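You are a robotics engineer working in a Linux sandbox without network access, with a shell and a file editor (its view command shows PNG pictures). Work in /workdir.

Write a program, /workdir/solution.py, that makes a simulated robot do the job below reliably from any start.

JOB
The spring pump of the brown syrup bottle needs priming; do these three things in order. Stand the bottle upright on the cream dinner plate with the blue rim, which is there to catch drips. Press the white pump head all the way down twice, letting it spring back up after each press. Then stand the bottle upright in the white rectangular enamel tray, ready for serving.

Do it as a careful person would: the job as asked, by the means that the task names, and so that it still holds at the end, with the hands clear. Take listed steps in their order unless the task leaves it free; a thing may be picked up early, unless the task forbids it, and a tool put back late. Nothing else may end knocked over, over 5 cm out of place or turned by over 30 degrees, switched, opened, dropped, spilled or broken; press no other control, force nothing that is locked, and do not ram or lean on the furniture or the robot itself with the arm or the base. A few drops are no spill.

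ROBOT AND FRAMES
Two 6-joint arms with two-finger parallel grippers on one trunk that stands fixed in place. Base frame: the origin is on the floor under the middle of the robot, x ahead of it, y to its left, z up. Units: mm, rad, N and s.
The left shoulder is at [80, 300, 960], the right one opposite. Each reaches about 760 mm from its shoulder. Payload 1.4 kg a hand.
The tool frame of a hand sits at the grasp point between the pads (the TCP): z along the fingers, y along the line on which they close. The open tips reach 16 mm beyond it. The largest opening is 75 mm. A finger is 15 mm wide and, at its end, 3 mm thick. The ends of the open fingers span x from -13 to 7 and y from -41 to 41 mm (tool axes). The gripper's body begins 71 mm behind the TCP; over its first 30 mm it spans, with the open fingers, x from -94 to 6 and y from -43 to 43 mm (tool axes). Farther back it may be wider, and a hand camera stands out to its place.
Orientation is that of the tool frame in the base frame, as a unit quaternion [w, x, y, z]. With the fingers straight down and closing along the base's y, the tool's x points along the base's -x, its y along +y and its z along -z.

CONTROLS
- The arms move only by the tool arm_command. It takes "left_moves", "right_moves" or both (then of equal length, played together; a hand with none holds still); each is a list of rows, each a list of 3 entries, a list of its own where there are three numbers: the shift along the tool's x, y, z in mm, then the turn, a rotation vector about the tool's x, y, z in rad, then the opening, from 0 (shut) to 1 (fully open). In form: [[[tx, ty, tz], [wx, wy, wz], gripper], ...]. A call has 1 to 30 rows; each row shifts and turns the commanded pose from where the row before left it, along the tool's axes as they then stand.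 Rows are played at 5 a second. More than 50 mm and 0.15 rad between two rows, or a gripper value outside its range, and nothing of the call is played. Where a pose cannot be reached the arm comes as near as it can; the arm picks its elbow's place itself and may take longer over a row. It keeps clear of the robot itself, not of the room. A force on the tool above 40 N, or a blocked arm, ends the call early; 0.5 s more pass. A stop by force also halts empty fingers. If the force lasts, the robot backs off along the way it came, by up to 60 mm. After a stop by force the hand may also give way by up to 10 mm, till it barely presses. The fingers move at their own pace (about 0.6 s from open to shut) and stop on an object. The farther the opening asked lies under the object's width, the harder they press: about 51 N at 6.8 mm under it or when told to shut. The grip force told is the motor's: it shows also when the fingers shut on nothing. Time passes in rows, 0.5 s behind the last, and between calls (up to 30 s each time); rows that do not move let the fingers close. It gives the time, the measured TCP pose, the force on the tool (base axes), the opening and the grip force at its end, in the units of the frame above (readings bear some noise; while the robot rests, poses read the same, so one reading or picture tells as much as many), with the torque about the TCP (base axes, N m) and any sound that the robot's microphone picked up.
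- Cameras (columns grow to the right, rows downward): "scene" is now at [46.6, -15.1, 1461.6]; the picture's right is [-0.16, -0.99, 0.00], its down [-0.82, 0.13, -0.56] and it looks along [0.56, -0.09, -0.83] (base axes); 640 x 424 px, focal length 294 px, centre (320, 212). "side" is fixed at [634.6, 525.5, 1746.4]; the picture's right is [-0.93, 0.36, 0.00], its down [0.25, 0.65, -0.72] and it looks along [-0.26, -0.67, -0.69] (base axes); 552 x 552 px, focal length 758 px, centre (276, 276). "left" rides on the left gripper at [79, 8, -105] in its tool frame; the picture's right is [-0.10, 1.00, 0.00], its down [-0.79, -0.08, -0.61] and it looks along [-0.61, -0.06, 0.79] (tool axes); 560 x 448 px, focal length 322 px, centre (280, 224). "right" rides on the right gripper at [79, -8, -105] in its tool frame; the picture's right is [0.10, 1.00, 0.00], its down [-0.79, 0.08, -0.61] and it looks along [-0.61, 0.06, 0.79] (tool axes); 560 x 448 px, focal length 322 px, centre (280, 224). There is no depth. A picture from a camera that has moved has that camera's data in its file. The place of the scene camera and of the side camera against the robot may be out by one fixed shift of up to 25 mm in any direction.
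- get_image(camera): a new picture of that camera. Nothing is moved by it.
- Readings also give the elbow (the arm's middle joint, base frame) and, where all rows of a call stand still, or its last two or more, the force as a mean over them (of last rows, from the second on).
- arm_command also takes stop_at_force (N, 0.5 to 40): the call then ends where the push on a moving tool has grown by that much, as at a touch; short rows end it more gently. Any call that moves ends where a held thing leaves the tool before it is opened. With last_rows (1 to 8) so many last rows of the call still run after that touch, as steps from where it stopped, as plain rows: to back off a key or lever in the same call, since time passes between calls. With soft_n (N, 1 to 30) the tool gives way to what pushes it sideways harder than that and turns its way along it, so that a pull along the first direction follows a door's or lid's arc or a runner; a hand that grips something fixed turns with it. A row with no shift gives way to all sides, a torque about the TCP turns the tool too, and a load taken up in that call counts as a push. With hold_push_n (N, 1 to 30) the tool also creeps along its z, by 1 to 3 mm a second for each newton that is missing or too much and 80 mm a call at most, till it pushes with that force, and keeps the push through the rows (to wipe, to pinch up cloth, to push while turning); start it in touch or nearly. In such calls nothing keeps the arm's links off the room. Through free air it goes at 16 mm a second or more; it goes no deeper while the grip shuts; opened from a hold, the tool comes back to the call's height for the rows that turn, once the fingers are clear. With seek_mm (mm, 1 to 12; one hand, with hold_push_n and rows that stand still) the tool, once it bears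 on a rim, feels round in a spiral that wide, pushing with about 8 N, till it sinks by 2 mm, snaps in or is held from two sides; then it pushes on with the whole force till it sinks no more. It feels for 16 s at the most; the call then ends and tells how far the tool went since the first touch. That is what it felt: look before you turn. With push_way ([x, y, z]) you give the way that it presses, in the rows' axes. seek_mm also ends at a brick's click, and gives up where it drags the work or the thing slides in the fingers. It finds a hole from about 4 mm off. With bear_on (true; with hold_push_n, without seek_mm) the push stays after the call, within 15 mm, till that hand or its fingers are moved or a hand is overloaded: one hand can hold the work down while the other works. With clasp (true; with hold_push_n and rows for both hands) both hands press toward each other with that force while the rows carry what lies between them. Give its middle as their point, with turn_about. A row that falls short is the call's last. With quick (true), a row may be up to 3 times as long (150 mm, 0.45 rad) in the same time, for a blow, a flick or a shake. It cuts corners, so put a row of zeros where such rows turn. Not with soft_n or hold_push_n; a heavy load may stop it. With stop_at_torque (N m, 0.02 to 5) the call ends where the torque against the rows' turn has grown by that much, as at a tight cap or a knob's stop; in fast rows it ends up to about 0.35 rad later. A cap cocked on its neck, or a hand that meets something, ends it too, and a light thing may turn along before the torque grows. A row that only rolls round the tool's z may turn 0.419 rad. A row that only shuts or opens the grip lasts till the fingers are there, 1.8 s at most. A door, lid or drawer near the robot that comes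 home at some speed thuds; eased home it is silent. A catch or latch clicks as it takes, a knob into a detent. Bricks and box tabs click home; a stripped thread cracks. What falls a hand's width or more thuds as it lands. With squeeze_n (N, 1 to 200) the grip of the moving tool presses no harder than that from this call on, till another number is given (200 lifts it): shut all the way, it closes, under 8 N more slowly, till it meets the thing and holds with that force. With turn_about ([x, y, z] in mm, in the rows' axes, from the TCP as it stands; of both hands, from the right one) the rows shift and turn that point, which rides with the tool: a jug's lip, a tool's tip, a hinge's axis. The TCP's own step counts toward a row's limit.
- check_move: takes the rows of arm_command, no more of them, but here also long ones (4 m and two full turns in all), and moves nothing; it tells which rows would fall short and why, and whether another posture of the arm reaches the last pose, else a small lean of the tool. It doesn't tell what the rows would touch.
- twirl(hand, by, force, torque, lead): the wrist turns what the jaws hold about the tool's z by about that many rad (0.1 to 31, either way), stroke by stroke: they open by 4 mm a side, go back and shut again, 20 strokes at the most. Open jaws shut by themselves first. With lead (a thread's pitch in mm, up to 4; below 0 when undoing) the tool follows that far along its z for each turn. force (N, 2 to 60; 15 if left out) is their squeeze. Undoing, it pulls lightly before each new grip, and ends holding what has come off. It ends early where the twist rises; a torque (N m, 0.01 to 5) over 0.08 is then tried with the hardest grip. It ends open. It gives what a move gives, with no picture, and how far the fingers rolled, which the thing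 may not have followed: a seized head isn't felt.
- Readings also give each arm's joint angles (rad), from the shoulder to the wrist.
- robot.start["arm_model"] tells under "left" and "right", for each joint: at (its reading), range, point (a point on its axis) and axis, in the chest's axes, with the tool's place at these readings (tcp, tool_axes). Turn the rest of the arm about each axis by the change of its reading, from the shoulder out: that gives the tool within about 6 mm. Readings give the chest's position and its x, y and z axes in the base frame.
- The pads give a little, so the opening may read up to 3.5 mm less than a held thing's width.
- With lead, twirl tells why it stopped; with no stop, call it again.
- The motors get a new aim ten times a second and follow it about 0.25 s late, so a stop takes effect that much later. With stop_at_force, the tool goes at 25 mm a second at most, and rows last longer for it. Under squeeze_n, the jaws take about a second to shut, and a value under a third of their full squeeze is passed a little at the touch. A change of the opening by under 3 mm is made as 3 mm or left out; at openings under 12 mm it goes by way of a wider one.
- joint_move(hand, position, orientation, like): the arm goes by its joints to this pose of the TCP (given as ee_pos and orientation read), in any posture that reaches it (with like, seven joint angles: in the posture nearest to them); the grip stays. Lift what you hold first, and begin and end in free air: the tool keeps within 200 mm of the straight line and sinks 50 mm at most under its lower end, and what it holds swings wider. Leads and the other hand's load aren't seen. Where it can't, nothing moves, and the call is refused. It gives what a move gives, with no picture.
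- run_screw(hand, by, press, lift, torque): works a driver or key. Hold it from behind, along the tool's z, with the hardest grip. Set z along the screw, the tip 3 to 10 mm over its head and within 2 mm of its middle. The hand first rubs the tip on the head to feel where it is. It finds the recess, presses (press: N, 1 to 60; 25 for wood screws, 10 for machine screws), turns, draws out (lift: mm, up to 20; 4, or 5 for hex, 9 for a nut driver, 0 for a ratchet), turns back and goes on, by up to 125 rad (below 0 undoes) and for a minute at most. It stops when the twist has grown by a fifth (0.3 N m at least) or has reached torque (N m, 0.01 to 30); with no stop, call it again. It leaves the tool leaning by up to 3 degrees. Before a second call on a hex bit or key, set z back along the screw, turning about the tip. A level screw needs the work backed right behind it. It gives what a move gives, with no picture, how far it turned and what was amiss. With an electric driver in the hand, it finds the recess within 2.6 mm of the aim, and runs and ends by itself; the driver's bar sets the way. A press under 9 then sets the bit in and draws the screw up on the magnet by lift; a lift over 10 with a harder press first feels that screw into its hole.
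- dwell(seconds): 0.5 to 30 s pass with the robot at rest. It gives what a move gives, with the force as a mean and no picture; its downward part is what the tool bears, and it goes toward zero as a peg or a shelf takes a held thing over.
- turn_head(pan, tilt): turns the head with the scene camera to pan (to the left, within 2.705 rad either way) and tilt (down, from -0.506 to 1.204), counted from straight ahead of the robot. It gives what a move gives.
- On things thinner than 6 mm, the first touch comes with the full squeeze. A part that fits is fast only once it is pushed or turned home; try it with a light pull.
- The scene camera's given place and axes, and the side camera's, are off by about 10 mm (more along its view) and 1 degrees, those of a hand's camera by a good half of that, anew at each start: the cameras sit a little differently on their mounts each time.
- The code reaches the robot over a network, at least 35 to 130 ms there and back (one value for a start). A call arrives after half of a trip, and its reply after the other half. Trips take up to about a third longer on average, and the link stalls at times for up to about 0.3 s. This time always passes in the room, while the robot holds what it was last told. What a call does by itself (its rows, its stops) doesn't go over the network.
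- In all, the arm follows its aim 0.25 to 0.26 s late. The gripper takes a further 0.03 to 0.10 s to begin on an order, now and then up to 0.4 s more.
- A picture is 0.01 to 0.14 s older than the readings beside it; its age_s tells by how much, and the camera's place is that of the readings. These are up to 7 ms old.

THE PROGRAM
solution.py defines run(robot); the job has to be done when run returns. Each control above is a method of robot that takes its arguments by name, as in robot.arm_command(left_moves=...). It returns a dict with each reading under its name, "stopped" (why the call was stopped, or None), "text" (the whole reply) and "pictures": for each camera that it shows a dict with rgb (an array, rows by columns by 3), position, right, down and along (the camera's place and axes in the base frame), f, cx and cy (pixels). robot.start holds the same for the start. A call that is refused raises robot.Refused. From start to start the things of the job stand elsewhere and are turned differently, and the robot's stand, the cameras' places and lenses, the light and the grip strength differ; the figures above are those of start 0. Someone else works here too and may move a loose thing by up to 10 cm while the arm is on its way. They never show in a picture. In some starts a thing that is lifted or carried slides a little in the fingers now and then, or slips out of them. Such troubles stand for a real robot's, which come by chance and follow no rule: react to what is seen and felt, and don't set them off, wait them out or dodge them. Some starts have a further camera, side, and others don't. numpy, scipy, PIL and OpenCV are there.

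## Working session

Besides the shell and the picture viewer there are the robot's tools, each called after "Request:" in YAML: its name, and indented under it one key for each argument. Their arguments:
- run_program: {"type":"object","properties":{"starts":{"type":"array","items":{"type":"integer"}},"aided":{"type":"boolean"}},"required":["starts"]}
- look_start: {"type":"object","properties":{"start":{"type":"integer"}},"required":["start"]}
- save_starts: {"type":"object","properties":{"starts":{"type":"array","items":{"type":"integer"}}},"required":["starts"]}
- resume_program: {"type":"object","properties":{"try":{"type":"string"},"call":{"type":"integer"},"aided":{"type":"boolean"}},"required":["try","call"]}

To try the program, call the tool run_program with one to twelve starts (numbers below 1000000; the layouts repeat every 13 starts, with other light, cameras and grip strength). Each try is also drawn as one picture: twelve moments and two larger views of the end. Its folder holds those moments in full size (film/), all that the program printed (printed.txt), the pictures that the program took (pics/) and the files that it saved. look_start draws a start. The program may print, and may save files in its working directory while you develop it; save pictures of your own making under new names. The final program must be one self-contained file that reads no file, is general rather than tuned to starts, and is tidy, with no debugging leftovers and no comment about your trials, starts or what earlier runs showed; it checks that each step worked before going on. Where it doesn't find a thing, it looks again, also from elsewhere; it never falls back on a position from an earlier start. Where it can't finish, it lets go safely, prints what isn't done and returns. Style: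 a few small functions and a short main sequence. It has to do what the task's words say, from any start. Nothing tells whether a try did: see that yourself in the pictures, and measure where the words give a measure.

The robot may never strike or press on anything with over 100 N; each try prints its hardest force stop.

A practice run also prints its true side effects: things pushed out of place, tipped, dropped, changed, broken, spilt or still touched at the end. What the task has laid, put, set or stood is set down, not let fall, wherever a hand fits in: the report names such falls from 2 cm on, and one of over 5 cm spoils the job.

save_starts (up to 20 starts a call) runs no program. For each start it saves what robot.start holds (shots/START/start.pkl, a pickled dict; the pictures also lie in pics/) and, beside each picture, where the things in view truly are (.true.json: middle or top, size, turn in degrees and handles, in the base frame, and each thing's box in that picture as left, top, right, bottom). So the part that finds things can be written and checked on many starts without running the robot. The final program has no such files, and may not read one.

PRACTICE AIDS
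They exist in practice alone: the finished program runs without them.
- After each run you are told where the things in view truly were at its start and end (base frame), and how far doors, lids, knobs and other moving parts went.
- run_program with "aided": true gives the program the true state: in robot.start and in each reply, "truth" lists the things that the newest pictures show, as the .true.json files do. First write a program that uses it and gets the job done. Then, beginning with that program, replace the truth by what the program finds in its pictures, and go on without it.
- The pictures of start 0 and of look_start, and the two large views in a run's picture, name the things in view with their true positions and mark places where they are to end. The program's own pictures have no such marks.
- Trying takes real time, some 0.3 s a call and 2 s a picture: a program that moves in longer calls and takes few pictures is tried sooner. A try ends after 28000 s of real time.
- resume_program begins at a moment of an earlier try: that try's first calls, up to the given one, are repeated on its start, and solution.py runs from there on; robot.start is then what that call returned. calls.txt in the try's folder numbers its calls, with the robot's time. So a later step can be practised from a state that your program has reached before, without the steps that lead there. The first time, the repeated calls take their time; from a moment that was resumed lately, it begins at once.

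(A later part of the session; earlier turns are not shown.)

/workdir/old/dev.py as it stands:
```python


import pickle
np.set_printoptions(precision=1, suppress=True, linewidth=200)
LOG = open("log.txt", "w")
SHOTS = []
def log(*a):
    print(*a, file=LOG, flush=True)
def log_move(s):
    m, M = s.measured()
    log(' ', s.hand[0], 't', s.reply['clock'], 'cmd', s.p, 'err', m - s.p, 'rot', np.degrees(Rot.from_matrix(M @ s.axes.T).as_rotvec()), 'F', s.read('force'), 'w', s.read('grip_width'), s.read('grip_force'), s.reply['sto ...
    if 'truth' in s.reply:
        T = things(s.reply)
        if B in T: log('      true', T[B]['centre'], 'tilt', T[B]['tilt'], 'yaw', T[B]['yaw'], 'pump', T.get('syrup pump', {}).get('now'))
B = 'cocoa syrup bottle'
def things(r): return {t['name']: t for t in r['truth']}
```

```bash
cd /workdir && cat plan.py job.py dev.py && cat util.py
```

```text
TURNS = 72
AZIMUTHS = np.arange(TURNS) * 2 * np.pi / TURNS
CARRY_PITCHES, PRESS_PITCHES = np.radians([0, 7, 14, 21]), np.radians([10, 15, 20, 25, 30, 37, 45, 53])
LIFT, LOOK_PITCH, STANDOFFS = 55.0, 0.35, (190, 160, 130, 100)
OFF_MIDDLE = 17.0

Carry = namedtuple("Carry", "arm pitch pick_az put_az spot")
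Press = namedtuple("Press", "arm pitch az")


def turn_index(az):
    return int(round(az * TURNS / (2 * np.pi))) % TURNS


def pose_cost(arm, places, pitch, lifts):
    """For each place of the TCP and each azimuth, how awkward it is to come there and move up and down by lifts."""
    p = places[:, None] + arm.offset
    back = p - STANDOFFS[-1] * heading(AZIMUTHS)
    worst = np.max([strain(arm.joints(p + lift * UP, AZIMUTHS, pitch)) for lift in lifts]
                   + [strain(arm.joints(back, AZIMUTHS, max(pitch, LOOK_PITCH)))], 0)
    wrist = back - 200 * heading(AZIMUTHS)
    outward = np.maximum(SIDE[arm.hand] * wrist[..., 1] - 400, 0)
    aslant = wrap(AZIMUTHS - bearing(p - arm_base(arm.hand)))
    cost = worst ** 3 / (1.1 - np.minimum(worst, 1)) + (outward / 40) ** 2 + 0.5 * aslant ** 2
    return np.where((worst < 1) & (np.cos(AZIMUTHS) > 0), cost, np.inf)


def spout_cost(free):
    """For each turn of the spout against the hand, the risk of touching it if it is free up to that turn."""
    over = np.maximum(abs(wrap(AZIMUTHS)) - free, 0)
    return np.where(over < 0.42, (over / 0.14) ** 2, np.inf)


def by_spout(cost):
    """A cost for each turn of the spout against the hand, as a table by hand azimuth and spout azimuth."""
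    return cost[(np.arange(TURNS) - np.arange(TURNS)[:, None]) % TURNS]


def plan_presses(arms, feet):
    """The ways to press a pump, and their costs by way, by place of the bottle and by azimuth of the spout."""
    ways, costs = [], []
    for arm in arms:
        for pitch in PRESS_PITCHES:
            tcp = feet + (HEAD_TOP - tool_axes(0, pitch)[2] @ FINGERTIP) * UP
            lever = abs(levers(arm.hand, arm.joints(tcp[:, None] + arm.offset, AZIMUTHS, pitch))[..., 3:]).max(-1)
            cost = pose_cost(arm, tcp, pitch, (-35, 12)) + (lever / 175) ** 6 + 3 * (pitch - 0.7) ** 2
            ways += [Press(arm, pitch, wrap(az)) for az in AZIMUTHS]
            costs.append((cost[:, :, None] + by_spout(spout_cost(2.2))).swapaxes(0, 1))
    return ways, np.concatenate(costs)


def plan_press(arms, counter):
    ways, costs = plan_presses(arms, counter.foot[None])
    costs = costs[:, 0, turn_index(counter.spout)]
    way = ways[costs.argmin()]
    log("  press plan cost %.1f" % costs.min(), way.arm.hand, np.degrees(way[1:]))  # DEV
    if not np.isfinite(costs.min()):
        raise Setback("no hand reaches the pump head")
    return way


def plate_goals(arms, plate):
    """Places off the plate's middle, each for the spout's azimuths that bring the nozzle over the plate."""
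    sides = AZIMUTHS[::4]
    feet = plate.middle - OFF_MIDDLE * heading(sides)
    far = np.min([np.linalg.norm(feet - arm_base(arm.hand), axis=1) for arm in arms], 0)
    costs = np.minimum(plan_presses(arms, feet)[1].min(0), far[:, None] / 20)
    return feet, np.where(abs(wrap(AZIMUTHS - sides[:, None])) < 0.2, costs, np.inf)


def tray_goals(arms, tray):
    along = np.array([-40.0, -20, 0, 20, 40])[:, None]
    return tray.middle + along * heading(tray.yaw), (along / 50) ** 2 + np.zeros(TURNS)


def plan_carry(arms, counter, goals, goal_costs):
    """The first of the best series of up to three carries to a goal (goal_costs: by goal and spout azimuth)."""
    relays, room = counter.free_spots()
    spots, index = np.vstack([goals, relays, counter.foot]), np.arange(TURNS)
    way = np.linalg.norm(relays - counter.foot, axis=1) + np.linalg.norm(relays - goals.mean(0), axis=1)
    bother = (np.maximum(90 - room, 0) / 35) ** 2 + (way - np.linalg.norm(goals.mean(0) - counter.foot)) / 150
    holds = [(arm, pitch, pose_cost(arm, spots + GRIP * UP, pitch, (0, LIFT)) + 3 * (pitch - 0.25) ** 2,
              spout_cost(1.66 - 0.9 * pitch)) for arm in arms for pitch in CARRY_PITCHES]
    to_go = np.vstack([goal_costs, np.full((len(relays) + 1, TURNS), np.inf)])
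    spout = turn_index(counter.spout)
    for _ in range(3):
        then, plans = to_go.copy(), []
        for arm, pitch, cost, risk in holds:
            puts = (cost[:, :, None] + then[:, (index[:, None] + index) % TURNS]).reshape(-1, TURNS)
            picks = cost[:, :, None] + by_spout(risk + puts.min(0)) + 1.5
            relay = slice(len(goals), -1)
            to_go[relay] = np.minimum(to_go[relay], picks[relay].min(1) + bother[:, None])
            pick = picks[-1, :, spout].argmin()
            spot, put = divmod(puts[:, (spout - pick) % TURNS].argmin(), TURNS)
            plans.append((picks[-1, pick, spout], Carry(arm, pitch, wrap(AZIMUTHS[pick]), wrap(AZIMUTHS[put]), spots[spot])))
    cost, carry = min(plans, key=lambda plan: plan[0])
    log("  plan cost %.1f" % cost, carry.arm.hand, np.degrees(carry[1:4]), carry.spot, len(relays), "relays")  # DEV
    if not np.isfinite(cost):
        raise Setback("no hand can take the bottle there")
    return carry


def sight(arm, last, slack, sunk=None, wide=40):
    """The bottle near where it last was, and the way from the TCP to its collar in upright axes."""
    view, tcp, _ = arm.look()
    fit = first = fit_bottle(view, [last.collar], slack, last.lean, sunk)
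    if wide > 40 or fit.support < 0.55:
        offsets = grid(np.arange(-wide, wide + 1, 6.0), np.arange(-wide, wide + 1, 3.5), np.arange(-45, 46, 3.0))
        foot, score = search_bottle(view, last.collar - GRIP * UP + offsets @ rotation("Z", arm.az).T, 90)
        ray = foot + GRIP * UP - view.place
        other = fit_bottle(view, [view.place + k * ray for k in (0.8, 0.87, 0.93, 1, 1.08, 1.16)], slack, last.lean, sunk)
        fit = other if other.support > fit.support + 0.03 else fit
    log_sight(arm, view, tcp, last, first, fit)  # DEV
    if fit.support < 0.45:
        raise Setback("the hand's camera does not make out the bottle")
    return fit, leaning(fit.lean).T @ (fit.collar - tcp)


def face_bottle(arm, counter, az, pitch):
    """Bring the open hand down in front of the bottle and find it there; gives the way to its collar."""
    collar, pitch = counter.foot + GRIP * UP + arm.offset, max(pitch, LOOK_PITCH)
    stands = [collar - back * heading(az) + 10 * UP for back in STANDOFFS]
    stand = next((p for p in stands if arm.reaches(p, az, pitch) and arm.reaches(p + 90 * UP, az, pitch)), stands[-1])
    arm.learn_mount()
    arm.move(stand + 90 * UP, az, pitch)
    arm.learn_mount()
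    arm.go(stand)
    fit, way = sight(arm, Fit(collar, np.zeros(2), 0, 0), 0.08, wide=110)
    arm.straighten(fit.lean)
    collar = arm.read("ee_pos") + way
    seen = counter.held_foot(counter.foot)
    offset = collar - GRIP * UP - counter.foot
    log("  offset", offset)  # DEV
    if np.linalg.norm(offset[:2]) > 70 or (seen is not None and np.linalg.norm(seen - counter.foot) > 25):
        raise Setback("the bottle has been moved")
    arm.offset = offset
    return way


def close_in(arm, way, goal, pitch, stations=(65, 25)):
    """Steer the TCP by its camera to the place goal from the collar, stopping short by stations on the way."""
    for station in (*stations, *[0] * 6):
        last = Fit(arm.read("ee_pos") + way, np.zeros(2), 0, 0)
        arm.go(arm.p + way + goal - station * heading(arm.az), pitch, 40)
        fit, way = sight(arm, last, 0.03)
        if np.linalg.norm(fit.collar - last.collar) > max(16, 0.6 * station):
            raise Setback("the bottle has been moved")
        if station == 65 and goal[2] == 0:
            arm.straighten(fit.lean)
        if station == 0 and np.linalg.norm(way + goal) < 3.5:
            break
    if np.linalg.norm(way + goal) > 7:
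        raise Setback("the hand does not settle at the bottle")
    return fit


def withdraw(arm):
    """Set down what is held, let go, draw the hand back and up, and park it."""
    if arm.load > 0:
        set_down(arm)
    arm.relax()
    if arm.grip(0.75) > 0:
        arm.grip(1)
    for shift in [-40 * heading(arm.az) + 4 * UP] * 3 + [45 * UP] * 2:
        if arm.reaches(arm.p + shift, arm.az, arm.pitch):
            arm.move(arm.p + shift)
    arm.park()


def check_hold(arm):
    if arm.read("grip_width") < 6:
        arm.load = 0.0
        raise Setback("the bottle slipped out of the hand")


def lift(arm, height):
    for _ in range(25):
        arm.bear(at_height(arm.p[:2], height))
        check_hold(arm)
        if arm.read("ee_pos")[2] > height - 4:
            return
        if arm.load > 12:
            break
    raise Setback("the bottle does not come up")


def travel(arm, p, az):
    start, first = arm.p, arm.az
    count = int(max(np.linalg.norm((p - start)[:2]) / 30, abs(az - first) / 0.12)) + 1
    for share in np.arange(1, count + 1) / count:
        arm.bear(at_height((start + (p - start) * share)[:2], p[2]), first + (az - first) * share, 0.5)
        check_hold(arm)


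def set_down(arm):
    """Lower the bottle until the hand no longer bears it."""
    for _ in range(30):
        if arm.load < 0.8:
            return arm.relax()
        arm.bear(arm.p - 50 * UP)
    raise Setback("the bottle does not come to stand")


def move_bottle(counter, carry):
    arm = carry.arm
    way = face_bottle(arm, counter, carry.pick_az, carry.pitch)
    for spot, az in ((counter.foot, carry.pick_az), (carry.spot, carry.put_az)):
        if not arm.reaches(spot + arm.offset + (GRIP + LIFT) * UP, az, carry.pitch):
            raise Setback("the planned carry is out of reach")
    close_in(arm, way, np.zeros(3), carry.pitch)
    if abs(arm.grip(0) - 2 * COLLAR + 1) > 3:
        raise Setback("the fingers missed the collar")
    height = arm.read("ee_pos")[2] + COUNTER + LIFT - counter.foot[2]
    target = at_height((arm.p + carry.spot - counter.foot)[:2], height)
    lift(arm, height)
    travel(arm, target, carry.put_az)
    log_true(counter.robot, "hover", carry.spot)  # DEV
    counter.held_foot(at_height(carry.spot[:2], COUNTER + LIFT))
    set_down(arm)
    log_true(counter.robot, "down", carry.spot)  # DEV
    counter.held_foot(carry.spot)


def stroke(arm, fit):
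    """Press the pump head harder and harder until the camera sees it at its stop, then let it up."""
    above, sunk, bottom = arm.p, 0.0, None
    while bottom is None or arm.load > bottom - 2.5:
        if arm.load < -30:
            raise Setback("the pump head does not go down")
        arm.bear(arm.p - 50 * UP, step=18)
        if arm.load < -3:
            fit, way = sight(arm, fit, 0.03, sunk)
            sunk = fit.sunk
            if bottom is None and sunk > STROKE - 1.5:
                bottom = arm.load
    arm.relax()
    arm.go(above)


def prime(arms, counter, strokes):
    arm, pitch, az = plan_press(arms, counter)
    try:
        way = face_bottle(arm, counter, az, pitch)
        arm.grip(0)
        goal = (HEAD_TOP - GRIP + 8) * UP + 2 * heading(az) - tool_axes(az, pitch) @ FINGERTIP
        fit = close_in(arm, way, goal, pitch, (55,))
        while len(strokes) < 2:
            stroke(arm, fit)
            fit, way = sight(arm, fit, 0.03, 0.0)
            strokes.append(fit)
            if len(strokes) < 2:
                fit = close_in(arm, way, goal, pitch, ())
    finally:
        withdraw(arm)


def on_plate(counter):
    nozzle = counter.foot + NOZZLE * heading(counter.spout)
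    return counter.plate.distance(counter.foot) < -84 and counter.plate.distance(nozzle) < -12


def in_tray(counter):
    return counter.tray.distance(counter.foot) < -BODY - 18


def next_step(arms, counter, strokes):
    """Look, and do the one thing that is due; True when nothing is left."""
    counter.survey()
    if len(strokes) < 2 and on_plate(counter):
        prime(arms, counter, strokes)
    elif len(strokes) < 2 or not in_tray(counter):
        goals = plate_goals(arms, counter.plate) if len(strokes) < 2 else tray_goals(arms, counter.tray)
        carry = plan_carry(arms, counter, *goals)
        try:
            move_bottle(counter, carry)
        finally:
            withdraw(carry.arm)
    else:
        return True
    return False


def run(robot):
    dev_start(robot)  # DEV
    arms, counter, strokes = [Arm(robot, hand) for hand in SIDE], Counter(robot), []
    for arm in arms:
        arm.park()
    for _ in range(12):
        try:
            if next_step(arms, counter, strokes):
                return
        except Setback as setback:
            print(f"Trying again: {setback}.")
            log("SETBACK", setback)  # DEV
    print("Not done.")


import pickle, time
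np.set_printoptions(precision=1, suppress=True, linewidth=200)
LOG = open("log.txt", "w")
KEPT = open("kept.pkl", "wb")
B = "cocoa syrup bottle"
TRUE, COUNT = {}, [0]
def log(*a):
    print(*a, file=LOG, flush=True)
def log_curve(s): pass
def keep(tag, item):
    pass
def dev_start(robot):
    def wrapped(name):
        f = getattr(robot, name)
        def g(**k):
            r = f(**k); COUNT[0] += 1
            if "truth" in r: TRUE.update({t["name"]: t for t in r["truth"]})
            return r
        setattr(robot, name, g)
    for name in ("joint_move", "arm_command", "get_image", "turn_head", "dwell"): wrapped(name)
def truth_text():
    if B not in TRUE: return ""
    t = TRUE[B]
    return "| true %s tilt %s yaw %s pump %s" % (t["centre"], t["tilt"], t["yaw"], TRUE.get("syrup pump", {}).get("now"))
def log_move(s):
    heard = [l for l in s.reply["text"].split("\n") if "sound" in l or "hear" in l]
    log("   ", COUNT[0], s.hand[0], "t", s.reply["clock"], "p", s.p, "az %.0f pi %.0f" % (np.degrees(s.az), np.degrees(s.pitch)), "err", s.read("ee_pos") - s.p, "load %.1f" % s.load,
        "w", s.read("grip_width"), s.reply["stopped"] or "", heard or "", truth_text())
def log_sight(arm, view, tcp, last, first, fit):
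    T = rotation("Z", -arm.az)
    log("  sight", COUNT[0], T @ leaning(fit.lean).T @ (fit.collar - tcp), "jump", T @ (fit.collar - last.collar), "lean", np.degrees(T[:2, :2] @ fit.lean), "sunk %.1f sup %.2f (first %.2f)" % (fit.sunk, fit.support, first.support), truth_text())
    pickle.dump(dict(n=COUNT[0], hand=arm.hand, az=arm.az, pitch=arm.pitch, load=arm.load, place=view.place, axes=view.axes, hidden=np.packbits(view.hidden), tcp=tcp, last=tuple(last), fit=tuple(fit), true=TRUE.get(B), pump=TRUE.get("syrup pump")), KEPT); KEPT.flush()
def log_survey(c):
    log("SURVEY", COUNT[0], "foot", c.foot, "spout %.0f" % np.degrees(c.spout), "plate", c.plate.middle, "tray", c.tray.middle, "rel plate", (c.foot - c.plate.middle)[:2], "rel tray", (c.foot - c.tray.middle)[:2])
    if B in TRUE and "dirty plate" in TRUE and "enamel tray" in TRUE:
        log("   true rel plate", np.subtract(TRUE[B]["centre"], TRUE["dirty plate"]["centre"])[:2], "rel tray", np.subtract(TRUE[B]["centre"], TRUE["enamel tray"]["centre"])[:2], truth_text())
def log_true(robot, tag, spot):
    log("  " + tag, "spot", spot)
import pickle,json,glob,numpy as np,cv2
from PIL import Image
def start(i): return pickle.load(open(f'/workdir/shots/{i}/start.pkl','rb'))
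def truth(i):
    T={}
    for f in glob.glob(f'/workdir/shots/{i}/pics/*.true.json'):
        for t in json.load(open(f))['things']: T[t['name']]=t
    return T
def loadpic(path):
    p=json.load(open(path.replace('.png','.json')))
    for k in ('position','right','down','along'): p[k]=np.array(p[k],float)
    p['rgb']=np.array(Image.open(path).convert('RGB'))
    return p
def proj(p,P):
    d=np.asarray(P,float)-p['position']
    z=d@p['along']
    return np.stack([p['cx']+p['f']*(d@p['right'])/z,p['cy']+p['f']*(d@p['down'])/z],-1)
def ray(p,u,v):
    return p['along']+p['right']*(u-p['cx'])/p['f']+p['down']*(v-p['cy'])/p['f']
def sheet(ims,cols,path):
    h=max(i.shape[0] for i in ims); w=max(i.shape[1] for i in ims)
    rows=(len(ims)+cols-1)//cols
    W=np.zeros((rows*h,cols*w,3),np.uint8)
    for k,i in enumerate(ims):
        if i.ndim==2: i=np.dstack([i]*3)
        W[(k//cols)*h:(k//cols)*h+i.shape[0],(k%cols)*w:(k%cols)*w+i.shape[1]]=i
    Image.fromarray(W).save(path)
```

```bash
cd /workdir && ls runs runs/015* runs/015*/pics runs/014_start4 && ls runs/014_start4/pics | wc -l && sed -n 1,400p runs/014_start4/log.txt | cut -c1-200 | sed -n '175,235p'
```

```text
runs:
002_start0
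003_start0
004_start0
004_start1
004_start10
004_start11
004_start2
004_start3
004_start4
004_start5
004_start6
004_start7
004_start8
004_start9
005_start2
006_start7
006_start8
007_start2
008_start2
009_start2
010_start2
011_start2
011_start4
011_start8
012_start2
013_start2
014_start4
015_start4

runs/014_start4:
calls.txt
film
film.png
kept.pkl
log.txt
pics
printed.txt
solution.py

runs/015_start4:
calls.txt
film
film.png
pics
printed.txt
solution.py

runs/015_start4/pics:
193_right.json
193_right.png
194_scene.json
194_scene.png
195_side.json
195_side.png
196
    155 r t 117.5 p [ 463.7 -287.8 1054.9] az 10 pi 0 err [-2.8 -0.6 -4. ] load 0.0 w 75.1   | true [453.0, -289.0, 982.0] tilt 0 yaw 63.0 pump -0.0
  sight 156 [0.3 0.6 0.4] jump [-1.2 -0.2  1. ] lean [0.1 0.6] sunk -0.0 sup 0.58 (first 0.58) | true [453.0, -289.0, 982.0] tilt 0 yaw 63.0 pump -0.0
    157 r t 119.2 p [ 463.7 -287.8 1054.9] az 10 pi 0 err [-2.1  0.3 -3.5] load 0.0 w 34.5   | true [453.0, -289.0, 982.0] tilt 0 yaw 63.0 pump -0.0
    158 r t 120.0 p [ 463.7 -287.8 1065.4] az 10 pi 0 err [ -0.7  -0.2 -13. ] load 0.3 w 34.5   | true [453.0, -289.0, 983.0] tilt 1 yaw 63.0 pump -0.0
    159 r t 120.8 p [ 463.7 -287.8 1066.4] az 10 pi 0 err [ -0.8   0.  -13.2] load 1.4 w 34.5   | true [453.0, -289.0, 983.0] tilt 1 yaw 63.0 pump -0.0
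    160 r t 121.6 p [ 463.7 -287.8 1067.2] az 10 pi 0 err [ -1.2  -0.2 -13.6] load 2.5 w 34.5   | true [452.0, -289.0, 983.0] tilt 1 yaw 63.0 pump -0.0
    161 r t 122.4 p [ 463.7 -287.8 1067.6] az 10 pi 0 err [ -1.   -0.6 -13.5] load 3.6 w 34.5   | true [452.0, -289.0, 983.0] tilt 1 yaw 63.0 pump -0.0
    162 r t 123.2 p [ 463.7 -287.8 1068.1] az 10 pi 0 err [ -1.2  -0.4 -13.4] load 4.7 w 34.5   | true [452.0, -289.0, 983.0] tilt 1 yaw 63.0 pump -0.0
    163 r t 124.0 p [ 463.7 -287.8 1068.7] az 10 pi 0 err [-1.5 -0.8 -9.4] load 5.8 w 34.5   | true [453.0, -289.0, 987.0] tilt 1 yaw 62.0 pump -0.0
    164 r t 124.8 p [ 463.7 -287.8 1073.3] az 10 pi 0 err [ 0.2 -0.9  1.4] load 6.6 w 34.5   | true [457.0, -290.0, 1002.0] tilt 1 yaw 62.0 pump -0.0
    165 r t 125.6 p [ 463.7 -287.8 1088.7] az 10 pi 0 err [ 0.9 -1.2  4.6] load 6.5 w 34.5   | true [459.0, -290.0, 1021.0] tilt 2 yaw 62.0 pump -0.0
    166 r t 126.4 p [ 463.7 -287.8 1101.4] az 10 pi 0 err [ 0.7 -0.9 -3. ] load 6.1 w 34.8   | true [488.0, -310.0, 999.0] tilt 22 yaw 62.0 pump -0.0
    167 r t 127.2 p [ 463.3 -259.  1101.4] az 12 pi 0 err [-0.2  1.4 -5. ] load 6.2 w 31.3   | true [490.0, -278.0, 998.0] tilt 23 yaw 67.0 pump -0.0
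    168 r t 128.1 p [ 462.9 -230.2 1101.4] az 14 pi 0 err [-2.2  1.5 -3.9] load 6.4 w 31.3   | true [488.0, -248.0, 998.0] tilt 22 yaw 69.0 pump -0.0
    169 r t 128.9 p [ 462.5 -201.4 1101.4] az 17 pi 0 err [-2.  -0.8  1.5] load 6.6 w 31.3   | true [490.0, -221.0, 1004.0] tilt 23 yaw 70.0 pump -0.0
    170 r t 129.8 p [ 462.1 -172.5 1101.4] az 19 pi 0 err [-2.  -0.7  5.6] load 6.5 w 31.3   | true [491.0, -189.0, 1009.0] tilt 24 yaw 73.0 pump -0.0
    171 r t 130.6 p [ 461.7 -143.7 1101.4] az 21 pi 0 err [-2.4  1.  -1.1] load 6.3 w 31.3   | true [489.0, -157.0, 1001.0] tilt 23 yaw 75.0 pump -0.0
    172 r t 131.5 p [ 461.3 -114.9 1101.4] az 23 pi 0 err [-3.4  0.2 -5.6] load 6.4 w 31.3   | true [486.0, -128.0, 996.0] tilt 22 yaw 78.0 pump -0.0
    173 r t 132.3 p [ 460.9  -86.  1101.4] az 26 pi 0 err [-3.   0.2 -1.2] load 6.6 w 31.3   | true [487.0, -97.0, 1000.0] tilt 22 yaw 80.0 pump -0.0
    174 r t 133.1 p [ 460.5  -57.2 1101.4] az 28 pi 0 err [-2.3 -1.  -1.1] load 6.6 w 31.3   | true [487.0, -67.0, 1000.0] tilt 22 yaw 82.0 pump -0.0
    175 r t 134.0 p [ 460.1  -28.4 1101.4] az 30 pi 0 err [-1.8 -2.   1.5] load 6.7 w 31.3   | true [489.0, -39.0, 1002.0] tilt 22 yaw 84.0 pump -0.0
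    176 r t 134.8 p [ 459.6    0.4 1101.4] az 32 pi 0 err [-2.7 -1.   2.2] load 6.6 w 31.3   | true [488.0, -7.0, 1003.0] tilt 22 yaw 87.0 pump -0.0
    177 r t 135.6 p [ 459.2   29.3 1101.4] az 35 pi 0 err [-2.3 -1.2  1.5] load 6.5 w 31.3   | true [488.0, 22.0, 1002.0] tilt 22 yaw 89.0 pump -0.0
    178 r t 136.5 p [ 458.8   58.1 1101.4] az 37 pi 0 err [-1.4 -2.6  3.5] load 6.5 w 31.3   | true [489.0, 52.0, 1004.0] tilt 23 yaw 91.0 pump -0.0
    179 r t 137.3 p [ 458.4   86.9 1101.4] az 39 pi 0 err [-1.4 -1.8  2.9] load 6.3 w 31.3   | true [489.0, 82.0, 1003.0] tilt 23 yaw 93.0 pump -0.0
    180 r t 138.2 p [ 458.   115.7 1101.4] az 41 pi 0 err [-0.4 -2.6  3.9] load 6.2 w 31.3   | true [490.0, 111.0, 1003.0] tilt 22 yaw 95.0 pump -0.0
    181 r t 139.0 p [ 457.6  144.6 1101.4] az 44 pi 0 err [-0.8 -2.8  0.5] load 6.1 w 31.3   | true [489.0, 141.0, 999.0] tilt 22 yaw 97.0 pump -0.0
    182 r t 139.9 p [ 457.2  173.4 1101.4] az 46 pi 0 err [ 1.  -4.9  1.6] load 6.1 w 31.3   | true [491.0, 168.0, 1000.0] tilt 22 yaw 99.0 pump -0.0
    183 r t 140.7 p [ 456.8  202.2 1101.4] az 48 pi 0 err [  9.8 -11.9   4.2] load 6.0 w 31.3   | true [501.0, 189.0, 1002.0] tilt 23 yaw 99.0 pump -0.0
    184 r t 141.6 p [ 456.4  231.1 1101.4] az 50 pi 0 err [ 15.6 -16.1   4.8] load 5.9 w 31.3   | true [509.0, 212.0, 1003.0] tilt 24 yaw 100.0 pump -0.0
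    185 r t 142.5 p [ 456.   259.9 1101.4] az 53 pi 0 err [ 19.9 -18.2   4.7] load 5.8 w 31.3   | true [513.0, 239.0, 1002.0] tilt 24 yaw 102.0 pump -0.0
    186 r t 143.4 p [ 455.6  288.7 1101.4] az 55 pi 0 err [ 20.3 -17.8   4. ] load 5.6 w 31.3   | true [514.0, 270.0, 1001.0] tilt 24 yaw 104.0 pump -0.0
  hover spot [443.1 263.4 907. ]
  held [117.5  37.5   0. ] score 0.99
    188 r t 144.4 p [ 455.6  288.7 1091.4] az 55 pi 0 err [ 14.2 -11.4   9.8] load 5.4 w 31.3   | true [506.0, 278.0, 996.0] tilt 23 yaw 106.0 pump -0.0
    189 r t 145.2 p [ 455.6  288.7 1087.2] az 55 pi 0 err [ 13.9 -11.    2.6] load 4.8 w 31.3   | true [504.0, 277.0, 985.0] tilt 22 yaw 106.0 pump -0.0
    190 r t 146.0 p [ 455.6  288.7 1075.8] az 55 pi 0 err [ 13.3 -10.4  12.8] load 4.6 w 31.3   | true [505.0, 280.0, 985.0] tilt 23 yaw 106.0 pump -0.0
    191 r t 146.8 p [ 455.6  288.7 1074.6] az 55 pi 0 err [ 12.9 -10.1  13.4] load 3.9 w 31.3   | true [505.0, 280.0, 985.0] tilt 23 yaw 106.0 pump -0.0
    192 r t 147.6 p [ 455.6  288.7 1074. ] az 55 pi 0 err [11.9 -9.7 13.3] load 3.1 w 31.3   | true [505.0, 280.0, 985.0] tilt 24 yaw 106.0 pump -0.0
    193 r t 148.4 p [ 455.6  288.7 1073.3] az 55 pi 0 err [11.8 -9.7 13.6] load 2.3 w 31.3   | true [505.0, 280.0, 985.0] tilt 24 yaw 106.0 pump -0.0
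    194 r t 149.2 p [ 455.6  288.7 1072.9] az 55 pi 0 err [11.7 -9.5 13.4] load 1.5 w 31.3   | true [505.0, 280.0, 985.0] tilt 24 yaw 106.0 pump -0.0
    195 r t 150.0 p [ 455.6  288.7 1072.3] az 55 pi 0 err [11.5 -9.5 13.3] load 0.7 w 31.3   | true [505.0, 280.0, 985.0] tilt 24 yaw 106.0 pump -0.0
    196 r t 150.8 p [ 455.6  288.7 1085.6] az 55 pi 0 err [11.1 -9.   0.1] load 0.0 w 31.3   | true [504.0, 281.0, 985.0] tilt 24 yaw 106.0 pump -0.0
  down spot [443.1 263.4 907. ]
  held [130.   62.5   0. ] score 1.06
    198 r t 151.8 p [ 455.6  288.7 1085.7] az 55 pi 0 err [11.1 -9.   0. ] load 0.0 w 31.3   | true [504.0, 281.0, 985.0] tilt 24 yaw 106.0 pump -0.0
    199 r t 153.2 p [ 455.6  288.7 1085.7] az 55 pi 0 err [ 6.3 -5.2  0.3] load 0.0 w 56.3   | true [508.0, 282.0, 985.0] tilt 21 yaw 106.0 pump -0.0
    200 r t 154.6 p [ 455.6  288.7 1085.7] az 55 pi 0 err [ 5.4 -4.7  0.3] load 0.0 w 75.1   | true [513.0, 282.0, 984.0] tilt 18 yaw 105.0 pump -0.0
    201 r t 155.6 p [ 432.6  256.  1089.7] az 55 pi 0 err [ 5.8 -0.5 -8.5] load 0.0 w 75.1   | true [537.0, 284.0, 977.0] tilt 0 yaw 105.0 pump -0.0
    202 r t 156.5 p [ 409.7  223.2 1093.7] az 55 pi 0 err [ 4.2  0.2 -5.6] load 0.0 w 75.1   | true [537.0, 284.0, 977.0] tilt 0 yaw 105.0 pump -0.0
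    203 r t 157.4 p [ 386.7  190.4 1097.7] az 55 pi 0 err [ 3.7  0.7 -4.5] load 0.0 w 75.1   | true [537.0, 284.0, 977.0] tilt 0 yaw 105.0 pump -0.0
    204 r t 158.3 p [ 386.7  190.4 1142.7] az 55 pi 0 err [  2.5   0.2 -10. ] load 0.0 w 75.1   | true [537.0, 284.0, 977.0] tilt 0 yaw 105.0 pump -0.0
    205 r t 159.2 p [ 386.7  190.4 1187.7] az 55 pi 0 err [ 2.6  0.9 -8.8] load 0.0 w 75.1   | true [537.0, 284.0, 977.0] tilt 0 yaw 105.0 pump -0.0
    206 r t 160.6 p [ 330. -300. 1310.] az 0 pi 10 err [ 0.7 -0.7  1.8] load 0.0 w 75.1   | true [537.0, 284.0, 977.0] tilt 0 yaw 105.0 pump -0.0
  bottle [545. 276. 900.] score 3.30 sup 0.76 lean [0.  0.7]
  dish plate [ 465.2 -322.3] k 1.002 yaw -0 sup 0.86 q 1.50
  dish tray [406.5 333. ] k 0.998 yaw 48 sup 0.73 q 1.56
SURVEY 207 foot [539.5 274.8 900. ] spout 14 plate [ 465.2 -322.3  905. ] tray [406.5 333.  907. ] rel plate [ 74.3 597.1] rel tray [133.  -58.2]
   true rel plate [ 64. 589.] rel tray [128. -56.] | true [537.0, 284.0, 977.0] tilt 0 yaw 105.0 pump -0.0
  plan cost 1.6 left [ 14.  -5. -10.] [406.5 333.  907. ] 281 relays
    209 l t 163.2 p [ 350.2  291.4 1147. ] az -5 pi 20 err [-0.6 -0.7  2.8] load 0.0 w 75.1   | true [537.0, 284.0, 977.0] tilt 0 yaw 105.0 pump -0.0
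```

```bash
cd /workdir && tail -5 runs/015_start4/calls.txt | cut -c1-250; cat runs/015_start4/solution.py; cat runs/015_start4/pics/193_right.json; grep -n mount runs/014_start4/log.txt; cat runs/014_start4/printed.txt
```

```text
167 127.2 s joint_move
168 128.1 s joint_move
169 128.2 s get_image
170 128.3 s get_image
171 128.3 s get_image
def run(robot):
    robot.get_image(camera="right"); robot.get_image(camera="scene"); robot.get_image(camera="side")
{"position": [367.1, -260.6, 1009.9], "right": [-0.2474, 0.9639, -0.098], "down": [-0.6678, -0.0964, 0.738], "along": [0.7019, 0.2481, 0.6676], "f": 322.3, "cx": 280.0, "cy": 224.0, "age_s": 0.093}12:  mount [-3.9 -3.1 -6.4] sup 0.74
20:  mount [-4.1 -2.6 -5.6] sup 0.71
24:  mount [-4.1 -2.8 -5.4] sup 0.71
238:  mount [ 0.9 -0.6  2.9] sup 0.79
246:  mount [ 0.9 -0.5  2.8] sup 0.80
250:  mount [0.7 0.6 1.7] sup 0.79
Trying again: the tray is not to be seen.
Trying again: the tray is not to be seen.
Trying again: the tray is not to be seen.
Trying again: the tray is not to be seen.
Trying again: the tray is not to be seen.
Trying again: the tray is not to be seen.
Trying again: the tray is not to be seen.
Trying again: the tray is not to be seen.
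Not done.
```

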